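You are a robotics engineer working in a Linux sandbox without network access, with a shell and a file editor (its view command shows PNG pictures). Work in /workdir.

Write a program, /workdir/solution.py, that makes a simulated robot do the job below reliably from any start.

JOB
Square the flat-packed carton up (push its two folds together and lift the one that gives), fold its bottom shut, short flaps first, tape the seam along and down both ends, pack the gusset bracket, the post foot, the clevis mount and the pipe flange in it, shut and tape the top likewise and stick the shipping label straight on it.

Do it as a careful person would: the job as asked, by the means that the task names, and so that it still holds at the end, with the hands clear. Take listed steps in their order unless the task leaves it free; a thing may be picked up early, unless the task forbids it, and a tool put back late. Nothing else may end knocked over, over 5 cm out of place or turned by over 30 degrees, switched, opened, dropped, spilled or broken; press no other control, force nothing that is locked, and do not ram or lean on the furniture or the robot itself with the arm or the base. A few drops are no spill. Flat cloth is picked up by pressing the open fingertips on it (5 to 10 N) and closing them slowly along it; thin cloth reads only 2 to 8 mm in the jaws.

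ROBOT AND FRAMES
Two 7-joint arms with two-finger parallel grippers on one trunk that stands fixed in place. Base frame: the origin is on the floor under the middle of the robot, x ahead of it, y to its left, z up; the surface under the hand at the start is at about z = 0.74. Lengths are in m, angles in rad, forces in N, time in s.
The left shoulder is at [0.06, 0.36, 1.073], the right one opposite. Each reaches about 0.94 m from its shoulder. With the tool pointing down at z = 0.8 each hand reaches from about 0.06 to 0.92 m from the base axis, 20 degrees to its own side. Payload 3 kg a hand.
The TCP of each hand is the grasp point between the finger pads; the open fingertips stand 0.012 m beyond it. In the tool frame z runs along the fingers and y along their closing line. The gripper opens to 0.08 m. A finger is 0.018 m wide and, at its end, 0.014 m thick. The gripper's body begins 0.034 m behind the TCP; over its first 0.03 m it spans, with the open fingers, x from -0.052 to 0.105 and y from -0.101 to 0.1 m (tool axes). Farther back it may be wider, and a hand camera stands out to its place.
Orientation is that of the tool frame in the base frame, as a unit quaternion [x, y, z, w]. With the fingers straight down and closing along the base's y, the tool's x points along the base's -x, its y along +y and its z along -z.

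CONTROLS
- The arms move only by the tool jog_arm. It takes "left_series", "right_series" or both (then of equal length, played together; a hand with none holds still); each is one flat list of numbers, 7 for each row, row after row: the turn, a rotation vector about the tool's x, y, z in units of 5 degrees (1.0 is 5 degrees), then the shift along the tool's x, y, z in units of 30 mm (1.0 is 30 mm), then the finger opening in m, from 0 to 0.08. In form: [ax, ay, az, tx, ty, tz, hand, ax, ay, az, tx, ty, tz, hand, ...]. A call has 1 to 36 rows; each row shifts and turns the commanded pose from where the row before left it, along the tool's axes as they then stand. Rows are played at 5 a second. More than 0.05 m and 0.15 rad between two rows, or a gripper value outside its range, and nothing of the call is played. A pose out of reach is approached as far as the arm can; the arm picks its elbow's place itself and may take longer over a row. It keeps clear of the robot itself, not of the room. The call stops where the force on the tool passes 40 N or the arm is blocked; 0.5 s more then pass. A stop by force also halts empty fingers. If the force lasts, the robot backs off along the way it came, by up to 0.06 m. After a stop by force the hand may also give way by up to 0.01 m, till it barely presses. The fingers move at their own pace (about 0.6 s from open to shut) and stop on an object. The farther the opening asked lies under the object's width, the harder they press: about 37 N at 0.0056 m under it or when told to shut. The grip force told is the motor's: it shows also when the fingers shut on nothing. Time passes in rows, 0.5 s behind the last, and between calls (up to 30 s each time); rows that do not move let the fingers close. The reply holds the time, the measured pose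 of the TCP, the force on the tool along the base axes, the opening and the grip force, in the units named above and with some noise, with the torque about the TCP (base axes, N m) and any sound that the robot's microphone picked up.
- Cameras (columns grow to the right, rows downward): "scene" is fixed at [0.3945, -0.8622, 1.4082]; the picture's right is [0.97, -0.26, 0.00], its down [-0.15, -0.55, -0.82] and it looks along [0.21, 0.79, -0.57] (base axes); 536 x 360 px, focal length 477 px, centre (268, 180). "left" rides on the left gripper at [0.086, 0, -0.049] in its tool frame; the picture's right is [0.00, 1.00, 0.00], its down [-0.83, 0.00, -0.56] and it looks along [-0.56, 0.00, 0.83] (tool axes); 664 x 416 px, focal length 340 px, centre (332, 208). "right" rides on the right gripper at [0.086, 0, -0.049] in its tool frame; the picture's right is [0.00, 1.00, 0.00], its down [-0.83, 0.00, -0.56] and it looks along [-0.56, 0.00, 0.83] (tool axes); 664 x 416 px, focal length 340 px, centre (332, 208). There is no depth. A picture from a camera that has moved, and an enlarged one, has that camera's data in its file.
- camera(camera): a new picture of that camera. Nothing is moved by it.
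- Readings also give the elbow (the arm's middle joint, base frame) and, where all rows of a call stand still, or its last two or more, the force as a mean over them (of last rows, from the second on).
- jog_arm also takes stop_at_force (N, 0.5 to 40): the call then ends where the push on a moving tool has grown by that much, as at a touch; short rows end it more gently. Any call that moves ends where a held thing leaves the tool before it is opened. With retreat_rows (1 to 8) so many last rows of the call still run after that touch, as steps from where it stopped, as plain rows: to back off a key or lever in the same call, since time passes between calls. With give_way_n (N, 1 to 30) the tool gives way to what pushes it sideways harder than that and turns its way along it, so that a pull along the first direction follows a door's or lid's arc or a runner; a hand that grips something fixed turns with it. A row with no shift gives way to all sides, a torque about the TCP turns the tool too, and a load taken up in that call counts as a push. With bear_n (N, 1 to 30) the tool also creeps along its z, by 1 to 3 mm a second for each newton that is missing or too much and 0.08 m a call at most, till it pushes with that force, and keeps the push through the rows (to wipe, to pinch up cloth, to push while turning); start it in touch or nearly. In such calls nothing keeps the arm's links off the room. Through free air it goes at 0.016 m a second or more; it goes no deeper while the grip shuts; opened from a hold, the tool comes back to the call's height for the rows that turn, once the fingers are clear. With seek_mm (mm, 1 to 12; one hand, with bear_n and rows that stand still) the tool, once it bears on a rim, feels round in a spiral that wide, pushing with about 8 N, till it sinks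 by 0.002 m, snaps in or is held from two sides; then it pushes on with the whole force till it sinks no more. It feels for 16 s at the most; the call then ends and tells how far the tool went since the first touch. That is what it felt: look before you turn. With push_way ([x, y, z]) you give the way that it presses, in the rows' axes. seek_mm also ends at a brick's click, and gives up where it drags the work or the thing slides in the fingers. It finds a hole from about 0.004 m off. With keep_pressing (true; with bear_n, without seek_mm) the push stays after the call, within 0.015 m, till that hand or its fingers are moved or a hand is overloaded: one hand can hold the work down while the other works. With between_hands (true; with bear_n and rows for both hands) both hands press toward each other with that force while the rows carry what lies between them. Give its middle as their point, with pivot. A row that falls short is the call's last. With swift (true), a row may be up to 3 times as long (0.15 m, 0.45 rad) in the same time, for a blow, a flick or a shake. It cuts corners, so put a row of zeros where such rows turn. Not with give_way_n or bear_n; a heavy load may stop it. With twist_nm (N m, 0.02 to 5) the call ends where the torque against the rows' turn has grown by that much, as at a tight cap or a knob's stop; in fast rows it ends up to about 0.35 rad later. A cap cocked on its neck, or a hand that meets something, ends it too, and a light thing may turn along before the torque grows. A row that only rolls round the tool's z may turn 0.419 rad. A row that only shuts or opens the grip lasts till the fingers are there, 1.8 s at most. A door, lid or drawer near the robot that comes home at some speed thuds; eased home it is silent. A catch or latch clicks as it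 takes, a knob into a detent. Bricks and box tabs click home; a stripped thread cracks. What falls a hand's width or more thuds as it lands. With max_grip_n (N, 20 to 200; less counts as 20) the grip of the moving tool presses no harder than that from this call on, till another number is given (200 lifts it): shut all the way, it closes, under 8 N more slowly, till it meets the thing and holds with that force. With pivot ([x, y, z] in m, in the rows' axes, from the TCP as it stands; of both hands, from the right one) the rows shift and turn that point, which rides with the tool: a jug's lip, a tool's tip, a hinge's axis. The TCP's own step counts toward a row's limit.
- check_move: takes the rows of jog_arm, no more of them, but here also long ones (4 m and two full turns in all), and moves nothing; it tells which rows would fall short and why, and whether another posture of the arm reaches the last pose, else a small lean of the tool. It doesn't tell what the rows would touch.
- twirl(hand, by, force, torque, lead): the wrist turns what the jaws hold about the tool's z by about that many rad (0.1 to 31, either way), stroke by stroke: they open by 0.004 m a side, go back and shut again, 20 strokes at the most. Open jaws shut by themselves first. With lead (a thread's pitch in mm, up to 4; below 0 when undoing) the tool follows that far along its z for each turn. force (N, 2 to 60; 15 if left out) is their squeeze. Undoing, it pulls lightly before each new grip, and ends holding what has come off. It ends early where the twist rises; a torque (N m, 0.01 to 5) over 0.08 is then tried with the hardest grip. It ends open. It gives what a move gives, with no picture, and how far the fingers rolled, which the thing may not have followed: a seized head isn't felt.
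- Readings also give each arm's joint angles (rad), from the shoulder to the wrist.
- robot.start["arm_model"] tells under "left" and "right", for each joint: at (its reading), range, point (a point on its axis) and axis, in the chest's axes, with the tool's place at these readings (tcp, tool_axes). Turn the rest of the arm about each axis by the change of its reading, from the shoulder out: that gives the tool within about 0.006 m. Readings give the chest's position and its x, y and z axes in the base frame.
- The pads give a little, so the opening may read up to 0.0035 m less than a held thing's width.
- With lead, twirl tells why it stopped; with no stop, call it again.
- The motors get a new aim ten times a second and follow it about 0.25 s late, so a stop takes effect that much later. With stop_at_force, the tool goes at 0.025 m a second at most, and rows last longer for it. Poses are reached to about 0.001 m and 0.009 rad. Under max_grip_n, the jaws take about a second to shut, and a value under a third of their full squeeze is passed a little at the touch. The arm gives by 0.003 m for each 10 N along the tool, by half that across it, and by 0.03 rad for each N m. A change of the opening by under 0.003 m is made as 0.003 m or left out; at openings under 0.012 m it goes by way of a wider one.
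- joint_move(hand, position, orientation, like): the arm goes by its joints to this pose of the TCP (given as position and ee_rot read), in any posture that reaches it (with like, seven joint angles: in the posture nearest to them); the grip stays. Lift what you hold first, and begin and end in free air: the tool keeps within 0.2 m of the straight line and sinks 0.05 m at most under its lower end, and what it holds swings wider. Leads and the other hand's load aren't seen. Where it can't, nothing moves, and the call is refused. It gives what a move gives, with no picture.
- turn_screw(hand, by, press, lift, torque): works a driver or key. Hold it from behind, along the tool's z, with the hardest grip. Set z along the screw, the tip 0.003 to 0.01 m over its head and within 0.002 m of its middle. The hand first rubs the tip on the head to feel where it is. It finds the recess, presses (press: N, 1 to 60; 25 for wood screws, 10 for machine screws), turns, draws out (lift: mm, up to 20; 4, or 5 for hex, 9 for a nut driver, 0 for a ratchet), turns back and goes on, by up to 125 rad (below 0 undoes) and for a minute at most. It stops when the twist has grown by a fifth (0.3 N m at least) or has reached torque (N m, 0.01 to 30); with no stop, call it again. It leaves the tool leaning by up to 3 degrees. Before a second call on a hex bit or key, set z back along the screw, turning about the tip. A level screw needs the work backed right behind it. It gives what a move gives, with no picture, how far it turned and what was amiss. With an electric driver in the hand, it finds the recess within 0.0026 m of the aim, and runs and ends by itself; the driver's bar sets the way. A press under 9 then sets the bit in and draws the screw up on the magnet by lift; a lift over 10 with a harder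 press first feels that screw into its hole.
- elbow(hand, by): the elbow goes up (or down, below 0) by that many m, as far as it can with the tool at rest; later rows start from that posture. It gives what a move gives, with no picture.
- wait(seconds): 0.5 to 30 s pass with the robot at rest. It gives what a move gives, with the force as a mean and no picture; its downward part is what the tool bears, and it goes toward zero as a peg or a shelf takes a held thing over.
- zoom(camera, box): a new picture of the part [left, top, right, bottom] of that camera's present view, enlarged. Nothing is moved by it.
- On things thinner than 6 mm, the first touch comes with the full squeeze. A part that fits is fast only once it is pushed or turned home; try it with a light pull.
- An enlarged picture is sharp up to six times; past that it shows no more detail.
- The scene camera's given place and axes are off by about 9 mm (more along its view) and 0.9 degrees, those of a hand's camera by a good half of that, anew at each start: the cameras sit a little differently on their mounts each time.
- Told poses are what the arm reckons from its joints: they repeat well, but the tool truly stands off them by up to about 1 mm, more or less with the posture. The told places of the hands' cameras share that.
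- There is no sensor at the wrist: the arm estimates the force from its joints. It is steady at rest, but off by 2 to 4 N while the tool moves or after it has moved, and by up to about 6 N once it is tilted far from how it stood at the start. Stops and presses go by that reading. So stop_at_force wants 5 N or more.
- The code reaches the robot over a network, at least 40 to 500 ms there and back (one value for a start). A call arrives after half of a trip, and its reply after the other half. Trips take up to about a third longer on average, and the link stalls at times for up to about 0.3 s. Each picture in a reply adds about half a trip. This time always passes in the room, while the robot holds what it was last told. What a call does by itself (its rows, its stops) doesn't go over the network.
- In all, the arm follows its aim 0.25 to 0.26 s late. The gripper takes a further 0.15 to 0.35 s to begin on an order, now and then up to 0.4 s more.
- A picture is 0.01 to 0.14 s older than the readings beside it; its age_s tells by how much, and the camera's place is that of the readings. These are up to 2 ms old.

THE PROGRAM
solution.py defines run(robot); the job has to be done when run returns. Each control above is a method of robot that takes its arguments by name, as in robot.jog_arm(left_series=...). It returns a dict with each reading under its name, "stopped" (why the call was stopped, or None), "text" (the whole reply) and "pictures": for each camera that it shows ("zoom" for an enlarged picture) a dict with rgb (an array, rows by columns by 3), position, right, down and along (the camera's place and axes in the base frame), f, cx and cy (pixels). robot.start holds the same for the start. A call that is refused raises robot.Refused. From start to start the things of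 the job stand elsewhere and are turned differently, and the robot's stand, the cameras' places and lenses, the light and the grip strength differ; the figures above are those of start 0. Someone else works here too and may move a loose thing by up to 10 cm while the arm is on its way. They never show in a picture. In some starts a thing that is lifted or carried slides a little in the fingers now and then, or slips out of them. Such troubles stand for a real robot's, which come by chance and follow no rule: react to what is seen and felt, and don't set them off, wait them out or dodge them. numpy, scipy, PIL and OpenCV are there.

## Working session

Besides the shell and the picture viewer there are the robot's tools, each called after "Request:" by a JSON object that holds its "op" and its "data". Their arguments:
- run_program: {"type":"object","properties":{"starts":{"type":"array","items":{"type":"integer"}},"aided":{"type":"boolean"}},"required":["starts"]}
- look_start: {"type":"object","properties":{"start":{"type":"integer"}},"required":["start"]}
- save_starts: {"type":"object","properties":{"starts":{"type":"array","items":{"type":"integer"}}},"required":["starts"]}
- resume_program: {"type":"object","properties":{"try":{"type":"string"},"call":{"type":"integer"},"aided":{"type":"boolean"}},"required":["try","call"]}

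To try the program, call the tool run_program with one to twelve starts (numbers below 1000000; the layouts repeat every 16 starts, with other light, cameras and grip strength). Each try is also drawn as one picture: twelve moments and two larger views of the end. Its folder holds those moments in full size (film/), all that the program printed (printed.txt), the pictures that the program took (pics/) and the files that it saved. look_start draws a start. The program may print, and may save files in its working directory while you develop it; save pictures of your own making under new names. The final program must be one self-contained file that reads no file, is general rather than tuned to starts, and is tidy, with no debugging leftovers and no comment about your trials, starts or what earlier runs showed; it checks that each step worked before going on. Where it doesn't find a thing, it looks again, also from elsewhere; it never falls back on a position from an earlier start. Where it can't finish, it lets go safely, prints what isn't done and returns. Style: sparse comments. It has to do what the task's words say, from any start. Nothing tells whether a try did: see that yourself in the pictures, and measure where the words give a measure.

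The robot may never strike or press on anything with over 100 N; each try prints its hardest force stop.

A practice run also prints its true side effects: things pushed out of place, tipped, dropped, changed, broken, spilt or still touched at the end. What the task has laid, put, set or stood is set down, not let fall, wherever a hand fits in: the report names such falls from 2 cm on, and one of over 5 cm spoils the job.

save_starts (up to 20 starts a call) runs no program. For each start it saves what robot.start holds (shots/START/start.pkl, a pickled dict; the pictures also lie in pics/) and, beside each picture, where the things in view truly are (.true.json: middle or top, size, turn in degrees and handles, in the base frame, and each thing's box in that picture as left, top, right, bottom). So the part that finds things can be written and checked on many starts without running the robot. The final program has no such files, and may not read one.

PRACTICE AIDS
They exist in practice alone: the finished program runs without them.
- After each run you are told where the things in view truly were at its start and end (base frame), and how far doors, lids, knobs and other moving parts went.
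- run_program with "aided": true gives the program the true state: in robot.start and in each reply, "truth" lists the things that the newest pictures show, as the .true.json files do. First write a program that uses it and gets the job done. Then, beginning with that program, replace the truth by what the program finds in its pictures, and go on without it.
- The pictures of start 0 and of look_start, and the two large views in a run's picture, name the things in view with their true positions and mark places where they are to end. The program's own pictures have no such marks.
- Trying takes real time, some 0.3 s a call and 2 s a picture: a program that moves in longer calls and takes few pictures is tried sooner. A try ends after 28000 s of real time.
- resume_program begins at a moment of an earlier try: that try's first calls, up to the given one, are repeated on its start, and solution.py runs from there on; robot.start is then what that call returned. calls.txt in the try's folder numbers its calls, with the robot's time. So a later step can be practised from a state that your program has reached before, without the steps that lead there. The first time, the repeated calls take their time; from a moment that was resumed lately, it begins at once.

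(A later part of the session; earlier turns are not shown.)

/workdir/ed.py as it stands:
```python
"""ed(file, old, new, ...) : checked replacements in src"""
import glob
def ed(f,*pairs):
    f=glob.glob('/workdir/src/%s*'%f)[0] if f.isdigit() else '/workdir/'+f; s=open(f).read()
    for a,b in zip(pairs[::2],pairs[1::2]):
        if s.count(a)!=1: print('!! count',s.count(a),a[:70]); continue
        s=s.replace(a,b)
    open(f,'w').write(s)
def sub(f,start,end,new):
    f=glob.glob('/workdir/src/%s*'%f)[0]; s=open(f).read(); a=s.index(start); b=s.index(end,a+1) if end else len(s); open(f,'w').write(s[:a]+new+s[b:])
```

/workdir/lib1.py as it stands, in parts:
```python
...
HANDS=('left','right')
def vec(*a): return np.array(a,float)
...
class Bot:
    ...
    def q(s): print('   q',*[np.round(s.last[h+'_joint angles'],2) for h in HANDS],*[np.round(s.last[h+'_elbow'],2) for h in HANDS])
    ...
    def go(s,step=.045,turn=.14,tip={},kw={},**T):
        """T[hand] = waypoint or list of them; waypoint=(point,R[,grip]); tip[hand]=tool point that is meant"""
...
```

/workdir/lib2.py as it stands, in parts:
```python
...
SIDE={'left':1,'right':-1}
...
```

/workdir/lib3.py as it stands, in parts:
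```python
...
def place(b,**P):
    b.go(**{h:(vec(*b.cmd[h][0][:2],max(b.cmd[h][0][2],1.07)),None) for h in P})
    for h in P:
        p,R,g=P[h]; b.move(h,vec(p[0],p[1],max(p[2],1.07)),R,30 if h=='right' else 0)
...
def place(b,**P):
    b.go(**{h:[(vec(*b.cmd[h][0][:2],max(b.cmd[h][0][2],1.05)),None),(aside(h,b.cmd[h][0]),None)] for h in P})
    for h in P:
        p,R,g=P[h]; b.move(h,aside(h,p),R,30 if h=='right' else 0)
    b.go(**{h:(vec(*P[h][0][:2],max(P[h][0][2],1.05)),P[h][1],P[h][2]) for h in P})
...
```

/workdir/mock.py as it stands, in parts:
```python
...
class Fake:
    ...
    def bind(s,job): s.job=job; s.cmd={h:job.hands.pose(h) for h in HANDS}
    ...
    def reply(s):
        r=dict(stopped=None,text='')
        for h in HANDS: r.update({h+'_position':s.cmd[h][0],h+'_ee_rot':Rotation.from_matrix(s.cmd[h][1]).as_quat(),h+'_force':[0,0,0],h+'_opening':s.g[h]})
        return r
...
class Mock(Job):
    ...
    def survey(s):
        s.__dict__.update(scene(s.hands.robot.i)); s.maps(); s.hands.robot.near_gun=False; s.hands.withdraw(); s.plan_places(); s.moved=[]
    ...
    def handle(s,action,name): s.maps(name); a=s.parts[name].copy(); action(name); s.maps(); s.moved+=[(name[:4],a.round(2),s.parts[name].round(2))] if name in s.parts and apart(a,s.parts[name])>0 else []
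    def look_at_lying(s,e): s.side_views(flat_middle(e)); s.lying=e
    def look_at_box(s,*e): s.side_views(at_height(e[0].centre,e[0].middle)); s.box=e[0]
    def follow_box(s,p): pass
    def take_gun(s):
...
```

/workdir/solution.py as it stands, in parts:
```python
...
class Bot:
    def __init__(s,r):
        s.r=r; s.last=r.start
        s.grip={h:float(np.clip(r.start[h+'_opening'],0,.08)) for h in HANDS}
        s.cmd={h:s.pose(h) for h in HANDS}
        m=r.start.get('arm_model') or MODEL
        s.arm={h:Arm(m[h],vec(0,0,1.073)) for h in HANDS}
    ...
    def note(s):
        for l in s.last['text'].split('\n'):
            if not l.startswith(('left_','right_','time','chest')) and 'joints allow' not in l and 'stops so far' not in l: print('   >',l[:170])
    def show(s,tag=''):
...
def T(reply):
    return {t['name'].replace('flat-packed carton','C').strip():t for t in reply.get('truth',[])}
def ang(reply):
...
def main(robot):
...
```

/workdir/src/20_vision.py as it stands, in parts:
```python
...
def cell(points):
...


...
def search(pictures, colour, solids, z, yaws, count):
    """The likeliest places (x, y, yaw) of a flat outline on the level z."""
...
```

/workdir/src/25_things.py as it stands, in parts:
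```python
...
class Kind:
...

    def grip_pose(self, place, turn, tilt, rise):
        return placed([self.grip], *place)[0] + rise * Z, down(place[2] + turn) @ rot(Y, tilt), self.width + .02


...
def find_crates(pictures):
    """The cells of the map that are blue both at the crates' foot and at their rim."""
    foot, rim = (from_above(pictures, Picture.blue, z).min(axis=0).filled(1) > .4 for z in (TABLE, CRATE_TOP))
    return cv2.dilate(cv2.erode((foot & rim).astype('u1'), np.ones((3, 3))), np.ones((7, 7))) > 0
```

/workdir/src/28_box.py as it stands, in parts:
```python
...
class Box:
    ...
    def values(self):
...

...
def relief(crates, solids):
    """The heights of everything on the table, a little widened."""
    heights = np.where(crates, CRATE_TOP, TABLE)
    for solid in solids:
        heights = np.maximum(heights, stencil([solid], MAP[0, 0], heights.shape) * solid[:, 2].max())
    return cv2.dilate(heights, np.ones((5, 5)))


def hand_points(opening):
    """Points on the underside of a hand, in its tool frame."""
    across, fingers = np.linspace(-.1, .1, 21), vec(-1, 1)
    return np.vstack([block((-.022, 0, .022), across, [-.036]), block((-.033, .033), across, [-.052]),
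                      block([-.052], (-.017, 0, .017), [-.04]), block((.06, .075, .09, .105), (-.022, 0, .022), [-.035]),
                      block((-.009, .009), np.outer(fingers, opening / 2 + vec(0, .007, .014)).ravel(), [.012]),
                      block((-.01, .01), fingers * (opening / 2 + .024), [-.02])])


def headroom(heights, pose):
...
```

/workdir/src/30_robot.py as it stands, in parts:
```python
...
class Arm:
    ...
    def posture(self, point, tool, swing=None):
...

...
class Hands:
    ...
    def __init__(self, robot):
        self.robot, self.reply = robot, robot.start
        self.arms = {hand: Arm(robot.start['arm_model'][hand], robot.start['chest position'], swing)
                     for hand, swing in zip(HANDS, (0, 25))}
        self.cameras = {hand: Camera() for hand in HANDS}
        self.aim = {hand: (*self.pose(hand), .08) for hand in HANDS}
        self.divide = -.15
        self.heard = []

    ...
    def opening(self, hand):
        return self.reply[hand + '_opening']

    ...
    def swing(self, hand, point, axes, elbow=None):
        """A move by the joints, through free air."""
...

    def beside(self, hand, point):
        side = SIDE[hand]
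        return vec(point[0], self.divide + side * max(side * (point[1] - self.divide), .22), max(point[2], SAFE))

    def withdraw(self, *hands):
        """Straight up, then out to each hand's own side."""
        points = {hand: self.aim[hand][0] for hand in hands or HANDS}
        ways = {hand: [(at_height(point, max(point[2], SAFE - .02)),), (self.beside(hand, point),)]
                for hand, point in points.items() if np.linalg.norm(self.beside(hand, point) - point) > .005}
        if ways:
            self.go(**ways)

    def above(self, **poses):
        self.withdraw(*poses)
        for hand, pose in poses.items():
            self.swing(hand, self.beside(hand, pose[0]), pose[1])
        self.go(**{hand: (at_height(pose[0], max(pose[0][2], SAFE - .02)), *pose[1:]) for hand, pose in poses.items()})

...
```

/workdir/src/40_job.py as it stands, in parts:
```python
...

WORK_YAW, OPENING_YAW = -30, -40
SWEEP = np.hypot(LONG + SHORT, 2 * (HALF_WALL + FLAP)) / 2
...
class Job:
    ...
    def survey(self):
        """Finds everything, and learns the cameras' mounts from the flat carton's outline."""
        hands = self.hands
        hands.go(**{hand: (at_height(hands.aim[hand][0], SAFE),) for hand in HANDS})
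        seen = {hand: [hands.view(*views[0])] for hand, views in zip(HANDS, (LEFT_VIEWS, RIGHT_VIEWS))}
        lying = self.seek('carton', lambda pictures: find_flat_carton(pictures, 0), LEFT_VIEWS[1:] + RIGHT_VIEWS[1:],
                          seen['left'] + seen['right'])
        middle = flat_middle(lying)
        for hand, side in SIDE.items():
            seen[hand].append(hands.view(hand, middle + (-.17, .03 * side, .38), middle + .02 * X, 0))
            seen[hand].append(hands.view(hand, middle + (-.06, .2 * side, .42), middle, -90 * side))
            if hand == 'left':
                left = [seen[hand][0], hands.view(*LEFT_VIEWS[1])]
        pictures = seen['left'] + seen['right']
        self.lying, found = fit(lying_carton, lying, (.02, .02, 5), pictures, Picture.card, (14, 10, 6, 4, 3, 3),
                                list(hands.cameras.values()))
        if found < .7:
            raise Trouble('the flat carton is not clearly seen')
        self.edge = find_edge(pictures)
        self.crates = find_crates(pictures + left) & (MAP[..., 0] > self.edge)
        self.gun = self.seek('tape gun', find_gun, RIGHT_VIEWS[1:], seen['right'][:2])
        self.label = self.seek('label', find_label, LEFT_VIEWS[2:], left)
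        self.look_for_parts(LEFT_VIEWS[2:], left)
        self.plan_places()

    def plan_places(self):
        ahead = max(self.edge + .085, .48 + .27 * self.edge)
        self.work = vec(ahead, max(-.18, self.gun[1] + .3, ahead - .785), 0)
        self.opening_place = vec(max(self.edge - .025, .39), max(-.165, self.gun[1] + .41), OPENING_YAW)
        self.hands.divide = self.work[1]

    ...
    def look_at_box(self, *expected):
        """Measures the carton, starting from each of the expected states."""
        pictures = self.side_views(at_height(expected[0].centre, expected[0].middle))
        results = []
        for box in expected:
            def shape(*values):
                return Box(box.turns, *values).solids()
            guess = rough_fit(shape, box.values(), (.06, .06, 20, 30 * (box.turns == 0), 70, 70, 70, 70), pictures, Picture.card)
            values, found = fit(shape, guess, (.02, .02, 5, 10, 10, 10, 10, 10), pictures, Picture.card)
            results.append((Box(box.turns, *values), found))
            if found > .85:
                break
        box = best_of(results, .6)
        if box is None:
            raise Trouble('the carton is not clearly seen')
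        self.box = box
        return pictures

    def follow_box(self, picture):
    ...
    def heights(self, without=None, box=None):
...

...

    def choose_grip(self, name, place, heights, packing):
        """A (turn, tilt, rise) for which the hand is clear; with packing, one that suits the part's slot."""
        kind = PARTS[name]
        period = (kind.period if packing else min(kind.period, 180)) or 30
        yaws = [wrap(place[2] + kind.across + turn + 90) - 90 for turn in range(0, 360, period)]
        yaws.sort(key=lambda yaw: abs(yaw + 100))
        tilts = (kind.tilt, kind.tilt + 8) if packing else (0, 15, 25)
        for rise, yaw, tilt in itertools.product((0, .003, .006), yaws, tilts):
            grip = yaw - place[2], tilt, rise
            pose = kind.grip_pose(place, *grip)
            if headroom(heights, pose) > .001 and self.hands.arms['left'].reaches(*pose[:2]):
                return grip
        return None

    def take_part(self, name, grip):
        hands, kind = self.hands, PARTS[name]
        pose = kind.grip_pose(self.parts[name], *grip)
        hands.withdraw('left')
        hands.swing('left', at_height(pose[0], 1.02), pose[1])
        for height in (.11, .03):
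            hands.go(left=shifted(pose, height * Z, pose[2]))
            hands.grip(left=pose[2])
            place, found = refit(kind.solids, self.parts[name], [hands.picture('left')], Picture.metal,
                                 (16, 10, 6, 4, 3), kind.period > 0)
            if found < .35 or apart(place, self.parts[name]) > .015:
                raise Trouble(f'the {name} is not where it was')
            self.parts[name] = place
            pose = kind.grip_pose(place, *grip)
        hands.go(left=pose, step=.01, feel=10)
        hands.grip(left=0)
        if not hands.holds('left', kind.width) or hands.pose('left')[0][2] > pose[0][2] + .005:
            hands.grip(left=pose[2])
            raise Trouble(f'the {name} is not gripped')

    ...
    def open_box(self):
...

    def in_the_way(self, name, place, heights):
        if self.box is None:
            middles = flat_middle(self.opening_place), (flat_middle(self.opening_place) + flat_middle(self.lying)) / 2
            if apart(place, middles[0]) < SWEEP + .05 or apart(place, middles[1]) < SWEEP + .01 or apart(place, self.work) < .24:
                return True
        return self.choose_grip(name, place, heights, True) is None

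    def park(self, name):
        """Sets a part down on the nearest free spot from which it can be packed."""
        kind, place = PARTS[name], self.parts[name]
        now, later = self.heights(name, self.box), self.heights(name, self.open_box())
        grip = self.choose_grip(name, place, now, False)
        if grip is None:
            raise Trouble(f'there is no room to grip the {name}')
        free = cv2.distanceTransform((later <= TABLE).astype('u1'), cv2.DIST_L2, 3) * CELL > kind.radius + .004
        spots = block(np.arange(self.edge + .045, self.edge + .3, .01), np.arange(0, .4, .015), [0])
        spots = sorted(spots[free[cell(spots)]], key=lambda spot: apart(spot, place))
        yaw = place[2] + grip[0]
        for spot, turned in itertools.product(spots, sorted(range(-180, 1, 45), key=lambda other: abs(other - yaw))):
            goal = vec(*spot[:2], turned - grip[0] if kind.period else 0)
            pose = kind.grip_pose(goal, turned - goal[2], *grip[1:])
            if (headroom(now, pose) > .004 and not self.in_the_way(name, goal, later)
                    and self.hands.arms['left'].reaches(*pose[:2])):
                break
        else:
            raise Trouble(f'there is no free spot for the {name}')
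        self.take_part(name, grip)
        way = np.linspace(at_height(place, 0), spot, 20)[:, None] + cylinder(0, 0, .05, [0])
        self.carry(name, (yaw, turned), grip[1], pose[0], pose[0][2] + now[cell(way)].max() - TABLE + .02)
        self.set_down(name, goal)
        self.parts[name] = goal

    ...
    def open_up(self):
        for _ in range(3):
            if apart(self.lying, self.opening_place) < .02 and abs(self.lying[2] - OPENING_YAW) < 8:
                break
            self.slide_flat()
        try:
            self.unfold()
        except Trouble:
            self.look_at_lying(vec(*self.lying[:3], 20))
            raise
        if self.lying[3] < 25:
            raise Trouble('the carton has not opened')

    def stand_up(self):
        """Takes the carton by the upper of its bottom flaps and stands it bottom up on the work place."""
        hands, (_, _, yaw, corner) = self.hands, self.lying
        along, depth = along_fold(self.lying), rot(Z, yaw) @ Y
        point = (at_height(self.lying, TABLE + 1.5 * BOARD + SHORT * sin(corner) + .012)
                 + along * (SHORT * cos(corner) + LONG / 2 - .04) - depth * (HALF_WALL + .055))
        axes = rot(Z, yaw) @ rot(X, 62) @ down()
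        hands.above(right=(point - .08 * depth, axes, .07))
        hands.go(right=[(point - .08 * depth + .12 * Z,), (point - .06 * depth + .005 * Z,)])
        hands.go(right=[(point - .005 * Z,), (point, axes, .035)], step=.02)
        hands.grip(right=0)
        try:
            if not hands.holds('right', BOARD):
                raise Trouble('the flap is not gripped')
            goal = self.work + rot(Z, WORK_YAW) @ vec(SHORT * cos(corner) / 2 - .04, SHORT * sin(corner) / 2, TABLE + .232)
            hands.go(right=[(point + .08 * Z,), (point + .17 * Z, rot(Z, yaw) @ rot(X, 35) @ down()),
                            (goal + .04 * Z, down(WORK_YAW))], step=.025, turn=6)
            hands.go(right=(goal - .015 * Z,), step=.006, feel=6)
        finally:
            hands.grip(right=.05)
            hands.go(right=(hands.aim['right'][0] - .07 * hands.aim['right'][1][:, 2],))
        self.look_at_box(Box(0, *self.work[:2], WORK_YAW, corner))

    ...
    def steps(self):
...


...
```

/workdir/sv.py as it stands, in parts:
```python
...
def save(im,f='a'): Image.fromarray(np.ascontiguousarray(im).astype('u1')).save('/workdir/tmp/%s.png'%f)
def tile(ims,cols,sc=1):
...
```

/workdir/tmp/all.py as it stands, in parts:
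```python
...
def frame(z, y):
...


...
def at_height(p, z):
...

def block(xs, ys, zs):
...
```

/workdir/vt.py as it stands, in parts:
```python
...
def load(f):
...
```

```bash
cd /workdir; cat > tmp/d2.py <<'E'
exec(open('/workdir/mock.py').read().split("if __name__")[0])
from sv import save,tile
ims=[]
for i,n in ((0,'gusset bracket'),(3,'clevis mount'),(5,'clevis mount')):
    r=Fake(i); j=Mock(r); r.bind(j); j.survey(); print(i,j.edge,j.label,j.parts); H=j.heights(n); k=PARTS[n]; S,t=survey(i)
    print([(m,x.get('centre'),x.get('size')) for m,x in t.items() if 'feeder' in m])
    for turn in (0,180):
        for tilt in (0,15,25):
            pose=k.grip_pose(j.parts[n],turn,tilt,.006); q,e=j.hands.arms['left'].posture(*pose[:2]); print(' ',turn,tilt,round(headroom(H,pose),4),q.round(2),round(e,4))
    ims.append(S['h '+n+':l']['rgb'][::-1,::-1]); ims.append(((j.heights(n,j.open_box())-.74)*1900)[::-1,::-1])
save(tile(ims,2,.7))
E
python3 tmp/d2.py
```

```text
0 0.4040000000000002 [0.701 0.06  0.   ] {'post foot': array([  0.454,   0.173, -78.   ]), 'gusset bracket': array([ 0.476, -0.092, 95.   ]), 'clevis mount': array([  0.464,   0.054, 125.   ]), 'pipe flange': array([0.566, 0.156, 0.   ])}
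[('label feeder', [0.726, 0.06, 0.777], [0.12, 0.118, 0.075])]
  0 0 0.032 [ 0.84  0.69  0.01  1.85 -0.01  0.59 -3.65] 0.0343
  0 15 0.0301 [0.86 0.66 0.   1.98 0.49 0.32 2.07] 0.0
  0 25 0.0293 [0.89 0.67 0.   1.97 1.07 0.27 1.54] 0.0
  180 0 0.032 [ 0.85  0.69  0.    1.85 -0.    0.59 -0.63] 0.0
  180 15 0.0301 [ 0.88  0.78  0.    1.64 -0.18  0.94 -0.47] 0.0
  180 25 0.0293 [ 0.91  0.87  0.    1.47 -0.25  1.19 -0.43] 0.0
3 0.5000000000000002 [0.8   0.057 0.   ] {'post foot': array([  0.532,   0.078, -94.   ]), 'gusset bracket': array([  0.562,  -0.014, 142.   ]), 'clevis mount': array([ 0.701,  0.037, 71.   ]), 'pipe flange': array([0.702, 0.151, 0.   ])}
[('label feeder', [0.826, 0.06, 0.777], [0.12, 0.118, 0.075])]
  0 0 -0.046 [ 0.46  0.91  0.    1.45 -0.    0.78  1.71] 0.0
  0 15 -0.0479 [0.42 0.91 0.01 1.46 0.37 0.78 1.4 ] 0.0001
  0 25 -0.0487 [0.39 0.92 0.01 1.44 0.59 0.84 1.21] 0.0001
  180 0 -0.046 [ 0.46  0.91  0.01  1.45 -0.01  0.78 -1.43] 0.0
  180 15 -0.0433 [ 0.51  0.94  0.    1.38 -0.34  0.9  -1.17] 0.0
  180 25 -0.0487 [ 0.55  0.98  0.    1.31 -0.51  1.01 -1.04] 0.0
5 0.3980000000000002 [0.701 0.111 0.   ] {'post foot': array([  0.556,   0.195, -58.   ]), 'gusset bracket': array([  0.487,   0.012, 154.   ]), 'clevis mount': array([ 0.679,  0.214, -8.   ]), 'pipe flange': array([ 0.575,  0.102, -0.   ])}
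[('label feeder', [0.726, 0.11, 0.777], [0.12, 0.118, 0.075])]
  0 0 -0.046 [ 0.23  0.7   0.01  1.86 -0.01  0.59  0.1 ] 0.0
  0 15 -0.0479 [0.22 0.81 0.01 1.6  0.02 1.   0.07] 0.0
  0 25 -0.0487 [0.22 0.92 0.01 1.38 0.03 1.28 0.07] 0.0
  180 0 -0.046 [ 0.23  0.7   0.01  1.86 -0.01  0.59 -3.05] 0.0
  180 15 -0.0479 [ 0.21  0.66  0.01  2.04 -0.14  0.18 -2.93] 0.0001
  180 25 -0.0487 [ 0.12  0.7  -0.    2.02 -0.98 -0.02 -2.19] 0.0001
```

View /workdir/tmp/a.png

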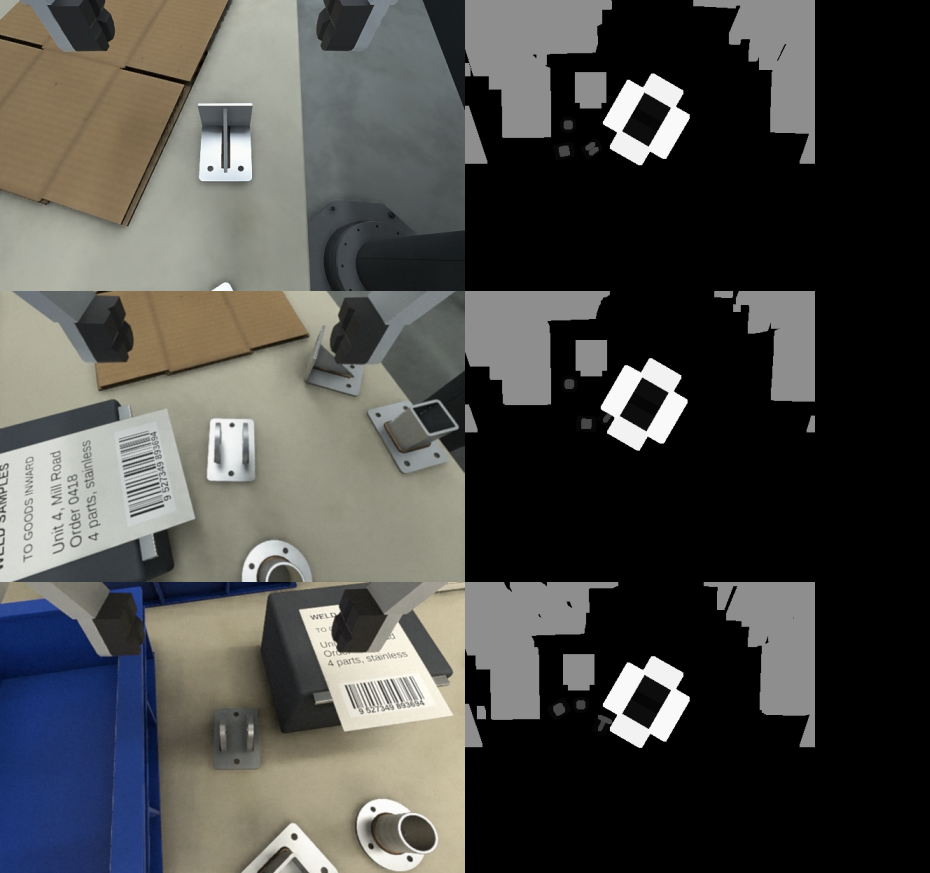

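```bash
cd /workdir; python3 - <<'E'
from ed import *
sub('28','def hand_points(opening):',None,'''def hand_points(opening, margin=0.):
    """Points on the underside of a hand, in its tool frame."""
    across, both = np.linspace(-.1 - margin, .1 + margin, 21), vec(-1, 1)
    return np.vstack([block((-.022 - margin, 0, .022 + margin), across, [-.036]), block(both * (.033 + margin), across, [-.052]),
                      block([-.052 - margin], (-.017, 0, .017), [-.04]),
                      block((.06, .075, .09, .105 + margin), (-.022, 0, .022), [-.035]),
                      block((-.009, .009), np.outer(both, opening / 2 + vec(0, .007, .014 + margin)).ravel(), [.012]),
                      block((-.01, .01), both * (opening / 2 + .021 + margin), [-.02])])


def headroom(heights, pose, margin=.003):
    points = hand_points(pose[2], margin) @ pose[1].T + pose[0]
    return np.min(points[:, 2] - heights[cell(points)])
''')
ed('28',"np.ones((5, 5))","np.ones((3, 3))")
ed('25',"def grip_pose(self, place, turn, tilt, rise):","def grip_pose(self, place, turn, tilt, rise, play):","self.width + .02\n","self.width + play\n")
ed('40','''        for rise, yaw, tilt in itertools.product((0, .003, .006), yaws, tilts):
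            grip = yaw - place[2], tilt, rise
            pose = kind.grip_pose(place, *grip)
            if headroom(heights, pose) > .001 and''','''        fits = ((.02, .003), (.009, 0), (.008, -.005))[:3 if tight else 1]
        for (play, margin), rise, yaw, tilt in itertools.product(fits, (0, .003, .006), yaws, tilts):
            grip = yaw - place[2], tilt, rise, play
            pose = kind.grip_pose(place, *grip)
            if headroom(heights, pose, margin) > .001 and''',
"def choose_grip(self, name, place, heights, packing):","def choose_grip(self, name, place, heights, packing, tight=True):","A (turn, tilt, rise) for","A (turn, tilt, rise, play) for",
"return self.choose_grip(name, place, heights, True) is None","return self.choose_grip(name, place, heights, True, tight) is None",
"def in_the_way(self, name, place, heights):","def in_the_way(self, name, place, heights, tight=True):",
"not self.in_the_way(name, goal, later)","not self.in_the_way(name, goal, later, False)",
"pose = kind.grip_pose(goal, turned - goal[2], *grip[1:])","pose = kind.grip_pose(goal, turned - goal[2], *grip[1:3], .02)",
"(headroom(now, pose) > .004 and","(headroom(now, pose) > .002 and",
"WORK_YAW, OPENING_YAW = -30, -40","WORK_YAW = -30",
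"max(-.165, self.gun[1] + .41), OPENING_YAW)","max(-.165, self.gun[1] + .425),\n                                 np.interp(self.edge, (.45, .55), (-40, -50)))",
"abs(self.lying[2] - OPENING_YAW) < 8","abs(self.lying[2] - self.opening_place[2]) < 6",
'''        hands.above(right=(point - .08 * depth, axes, .07))
        hands.go(right=[(point - .08 * depth + .12 * Z,), (point - .06 * depth + .005 * Z,)])
''','''        hands.above(right=(point - .05 * depth, axes, .07))
        hands.go(right=(point - .055 * depth + .005 * Z,))
''',
"        self.box = box\n        return pictures","        self.box = box\n        self.hands.safe = 1 if box.turns == 2 else SAFE\n        return pictures",
"hands.swing('left', at_height(pose[0], 1.02), pose[1])","hands.swing('left', at_height(pose[0], 1), pose[1])")
ed('30',"        self.divide = -.15\n","        self.divide, self.safe = -.15, SAFE\n",
'''    def beside(self, hand, point):
        side = SIDE[hand]
        return vec(point[0], self.divide + side * max(side * (point[1] - self.divide), .22), max(point[2], SAFE))

    def withdraw(self, *hands):''','''    def beside(self, hand, point, room=.22):
        side = SIDE[hand]
        return vec(point[0], self.divide + side * max(side * (point[1] - self.divide), room), max(point[2], self.safe))

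    def withdraw(self, *hands, room=.22):''',
"max(point[2], SAFE - .02)),), (self.beside(hand, point),)]","max(point[2], self.safe - .02)),), (self.beside(hand, point, room),)]",
"np.linalg.norm(self.beside(hand, point) - point)","np.linalg.norm(self.beside(hand, point, room) - point)",
"        self.withdraw(*poses)\n","        self.withdraw(*poses)\n        for hand in set(HANDS) - set(poses):\n            self.withdraw(hand, room=.38)\n",
"max(pose[0][2], SAFE - .02)","max(pose[0][2], self.safe - .02)")
ed('mock.py',"s.box=e[0]","s.box=e[0]; s.hands.safe=1 if s.box.turns==2 else SAFE")
E
python3 mock.py 0 1 2 3 4 5 6 7 8 14
```

```text
0 t889 work[ 0.59 -0.18] moved guss(0.48 -0.09)>(0.53 0.09)
   quarter_turn1 l-feeder -16
1 t867 work[ 0.59 -0.16] moved 
   take_part2 l-crate 2, take_part2 l-feeder 3
2 t883 work[ 0.63 -0.15] moved guss(0.66 0.04)>(0.59 0.21)
   run_tape0 r-miss -11, fold_short_flaps2 r-miss -4, run_tape2 r-miss -3
3 t912 work[ 0.62 -0.17] moved clev(0.70 0.04)>(0.69 0.08) guss(0.56 -0.01)>(0.62 0.10)
   take_part l-feeder -13, set_down l-feeder -5, quarter_turn1 l-feeder 1, take_part2 l-feeder 0
4 t910 work[ 0.6  -0.18] moved guss(0.53 0.03)>(0.56 0.06) clev(0.63 -0.03)>(0.67 0.18)
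   take_part l-feeder 0, quarter_turn1 l-feeder 1
5 t913 work[ 0.59 -0.18] moved clev(0.68 0.21)>(0.50 0.14) guss(0.49 0.01)>(0.48 0.06)
   take_part l-crate 2, take_part l-feeder -13
6 t909 work[ 0.62 -0.17] moved clev(0.68 -0.03)>(0.62 0.08) guss(0.57 -0.10)>(0.57 0.22)
   take_part l-feeder 2, quarter_turn1 l-feeder 0, take_part2 l-miss -14
7 t912 work[ 0.63 -0.15] moved guss(0.59 0.07)>(0.64 0.10) clev(0.72 0.07)>(0.60 0.27)
   fold_short_flaps2 r-miss -6
8 t909 work[ 0.61 -0.17] moved guss(0.57 0.01)>(0.54 0.06) clev(0.67 -0.03)>(0.62 0.08)
   unfold r-gun -12, take_part2 l-crate 3
14 t910 work[ 0.58 -0.18] moved guss(0.39 0.06)>(0.40 0.06) clev(0.52 0.04)>(0.52 0.08)
   spread2 r-poster 9, carry2 l-miss -4, take_part2 l-feeder 1, fold_short_flaps2 r-poster 1, run_tape2 r-poster 4
```

```bash
cd /workdir; cat > dev.py <<'E'


# ================= development harness (not part of the final program)
import pickle,zlib,base64,traceback,time as _time
np.set_printoptions(suppress=True,linewidth=200)
class Proxy:
    def __init__(s,r): s.r=r; s.start=r.start; s.Refused=r.Refused; s.n=0; s.t=r.start['time']; s.truth={}; s.f=open('log.txt','w'); s.states={}; s.shots=[]; s.pic=0
    def log(s,*a): print('%d t%.0f'%(s.n,s.t),*a,file=s.f,flush=True)
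    def __getattr__(s,k):
        def call(**kw):
            s.n+=1; r=getattr(s.r,k)(**kw); s.t=r.get('time',s.t)
            if r.get('truth') and k in('camera','zoom'):
                for t in r['truth']: s.truth[t['name'].replace('flat-packed carton','C').strip()]=dict(t,n=s.n)
            if k in('camera','zoom'):
                p=r['pictures'][kw['camera'] if k=='camera' else 'zoom']; f=sys._getframe(); w=[]
                while f: w+=[f.f_code.co_name] if f.f_code.co_name in vars(Job) else []; f=f.f_back
                s.shots.append(dict(n=s.n,cam=kw['camera'],where=w,pic={a:(np.array(v) if a!='rgb' else cv2.imencode('.png',v)[1]) for a,v in p.items()},truth=r.get('truth'),aim=dict(s.job.hands.aim),box=s.job.box and (s.job.box.turns,*s.job.box.values())))
            for l in r['text'].split('\n'):
                if not l.startswith(('left_','right_','time','chest')) and 'joints allow' not in l and 'stops so far' not in l and k not in('camera','zoom') and l.strip(): s.log('  >',l[:150].replace('the commanded pose','').replace('the force on the tool ',''))
            if k=='jog_arm':
                F=[np.linalg.norm(r[h+'_force']) for h in HANDS]
                if max(F)>FORCE_LOG: s.log('  F',sys._getframe(3).f_code.co_name,sys._getframe(3).f_lineno,*[np.round(r[h+'_force']).astype(int) for h in HANDS])
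            return r
        return call
import sys
FORCE_LOG=14
def carton_truth(t):
    if 'C' not in t: return ''
    s='C%s y%.0f t%s '%(np.round(t['C']['centre'],3),t['C']['yaw'],t['C']['tilt'])
    for n in sorted(t):
        if 'now' in t[n] and t[n]['n']>=t['C']['n']-3 and abs(t[n]['now'])>1.5: s+=''.join(w[0] if w!='bottom' else 'B' for w in n.split()[1:3])+':%.0f '%t[n]['now']
    return s
def rel(P,h,name):
    t=P.truth.get(name); p,R=P.job.hands.pose(h)
    return t and ((R.T@(vec(*t['centre'])-p)*1000).round(),t['yaw'],t.get('tilt'),P.n-t['n'])
def watch(name):
    f=getattr(Job,name)
    def g(job,*a,**k):
        P=job.hands.robot
        if not name.startswith(('look','follow')):
            P.log(name,*[x for x in a if isinstance(x,(str,int,tuple))][:2]); h=job.hands; r=h.robot; h.robot=None; reply=h.reply; h.reply={k:v for k,v in reply.items() if k not in('pictures','arm_model','truth')}
            P.states[P.n]=name,zlib.compress(pickle.dumps(plain(job))); h.robot=r; h.reply=reply
        try: return f(job,*a,**k)
        except Trouble as t: P.log('!!',name,t); raise
        finally:
            if name in('look_at_box','follow_box') and job.box: P.log(name,job.box.turns,job.box.values()[:2].round(4),job.box.values()[2:].round().astype(int),LAST,'|',carton_truth(P.truth))
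            if name=='look_at_lying': P.log(name,job.lying.round(3),LAST,'|',carton_truth(P.truth))
            if name in('survey','look_for_parts'): P.log(name,job.edge,{n[:4]:(p[:2].round(3).tolist(),n in P.truth and ((p[:2]-P.truth[n]['centre'][:2])*1000).round().tolist()) for n,p in job.parts.items()})
            if name=='take_part': P.log(' took',a[0],'opening',job.hands.opening('left'),LAST,rel(P,'left',a[0]))
    g.__name__=name; setattr(Job,name,g)
def plain(o):
    if type(o).__name__ in('Job','Hands','Arm','Camera','Box'): return ('OBJ',type(o).__name__,plain(vars(o)))
    return {k:plain(v) for k,v in o.items()} if isinstance(o,dict) else o
def alive(o):
    if isinstance(o,tuple) and len(o)==3 and isinstance(o[0],str) and o[0]=='OBJ':
        x=object.__new__(globals()[o[1]]); x.__dict__=alive(o[2]); return x
    return {k:alive(v) for k,v in o.items()} if isinstance(o,dict) else o
LAST=[0]; _fit=fit
def fit(*a,**k):
    r=_fit(*a,**k); LAST[0]=round(float(r[1]),2); return r
for _n in 'survey look_for_parts look_at_box look_at_lying follow_box take_part park slide_flat unfold stand_up shear spread fold_short_flaps shut_and_tape take_gun run_tape put_gun_back quarter_turn pack_part take_label lay_label'.split()+WATCH:
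    if hasattr(Job,_n): watch(_n)
def run(robot):
    P=Proxy(robot)
    if RESUME:
        n,blob=min(RESUME,key=lambda r:abs(r[0]-robot.start['time']))[1:]; job=alive(pickle.loads(zlib.decompress(base64.b64decode(blob)))); job.hands.robot=P; P.n=n
    else: job=Job(P)
    P.job=job
    try:
        try: main(job,P); P.log('DONE')
        except (Trouble,robot.Refused) as t: print('Stopped',t); P.log('STOPPED',t)
        job.hands.withdraw()
    except Exception: print(traceback.format_exc()[-700:]); P.log(traceback.format_exc()[-900:])
    finally: pickle.dump(P.states,open('states.pkl','wb')); pickle.dump(dict(shots=P.shots,cameras=plain(job.hands.cameras)),open('shots.pkl','wb'))
E
cat > build.py <<'E'
#!/usr/bin/env python3
"""build.py final | build.py [-r try:call,...] [-w names] ['code using job,P']"""
import sys,glob,pickle,base64,re
src=''.join(open(f).read() for f in sorted(glob.glob('/workdir/src/*.py'))); a=sys.argv[1:]
if a!=['final']:
    R=[]; W=[]
    while a and a[0] in('-r','-w'):
        if a[0]=='-w': W=a[1].split(',')
        else:
            for x in a[1].split(','):
                t,n=x.split(':'); d=glob.glob('/workdir/runs/%s*'%t)[0]; name,b=pickle.load(open(d+'/states.pkl','rb'))[int(n)]
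                tm=float(re.search(r'^%s t(\d+) '%n,open(d+'/log.txt').read(),re.M)[1]); R.append((tm,int(n),base64.b64encode(b).decode())); print(d,name,tm)
        a=a[2:]
    code=a[0] if a else 'for name,step in job.steps(): step()'
    src+='\nRESUME=%r\nWATCH=%r\n'%(R,W)+open('/workdir/dev.py').read()+'def main(job,P):\n'+''.join('    '+l+'\n' for l in code.split('\n'))
compile(src,'solution.py','exec'); open('/workdir/solution.py','w').write(src); print(len(src))
E
chmod +x build.py; ./build.py
```

```text
72947
```

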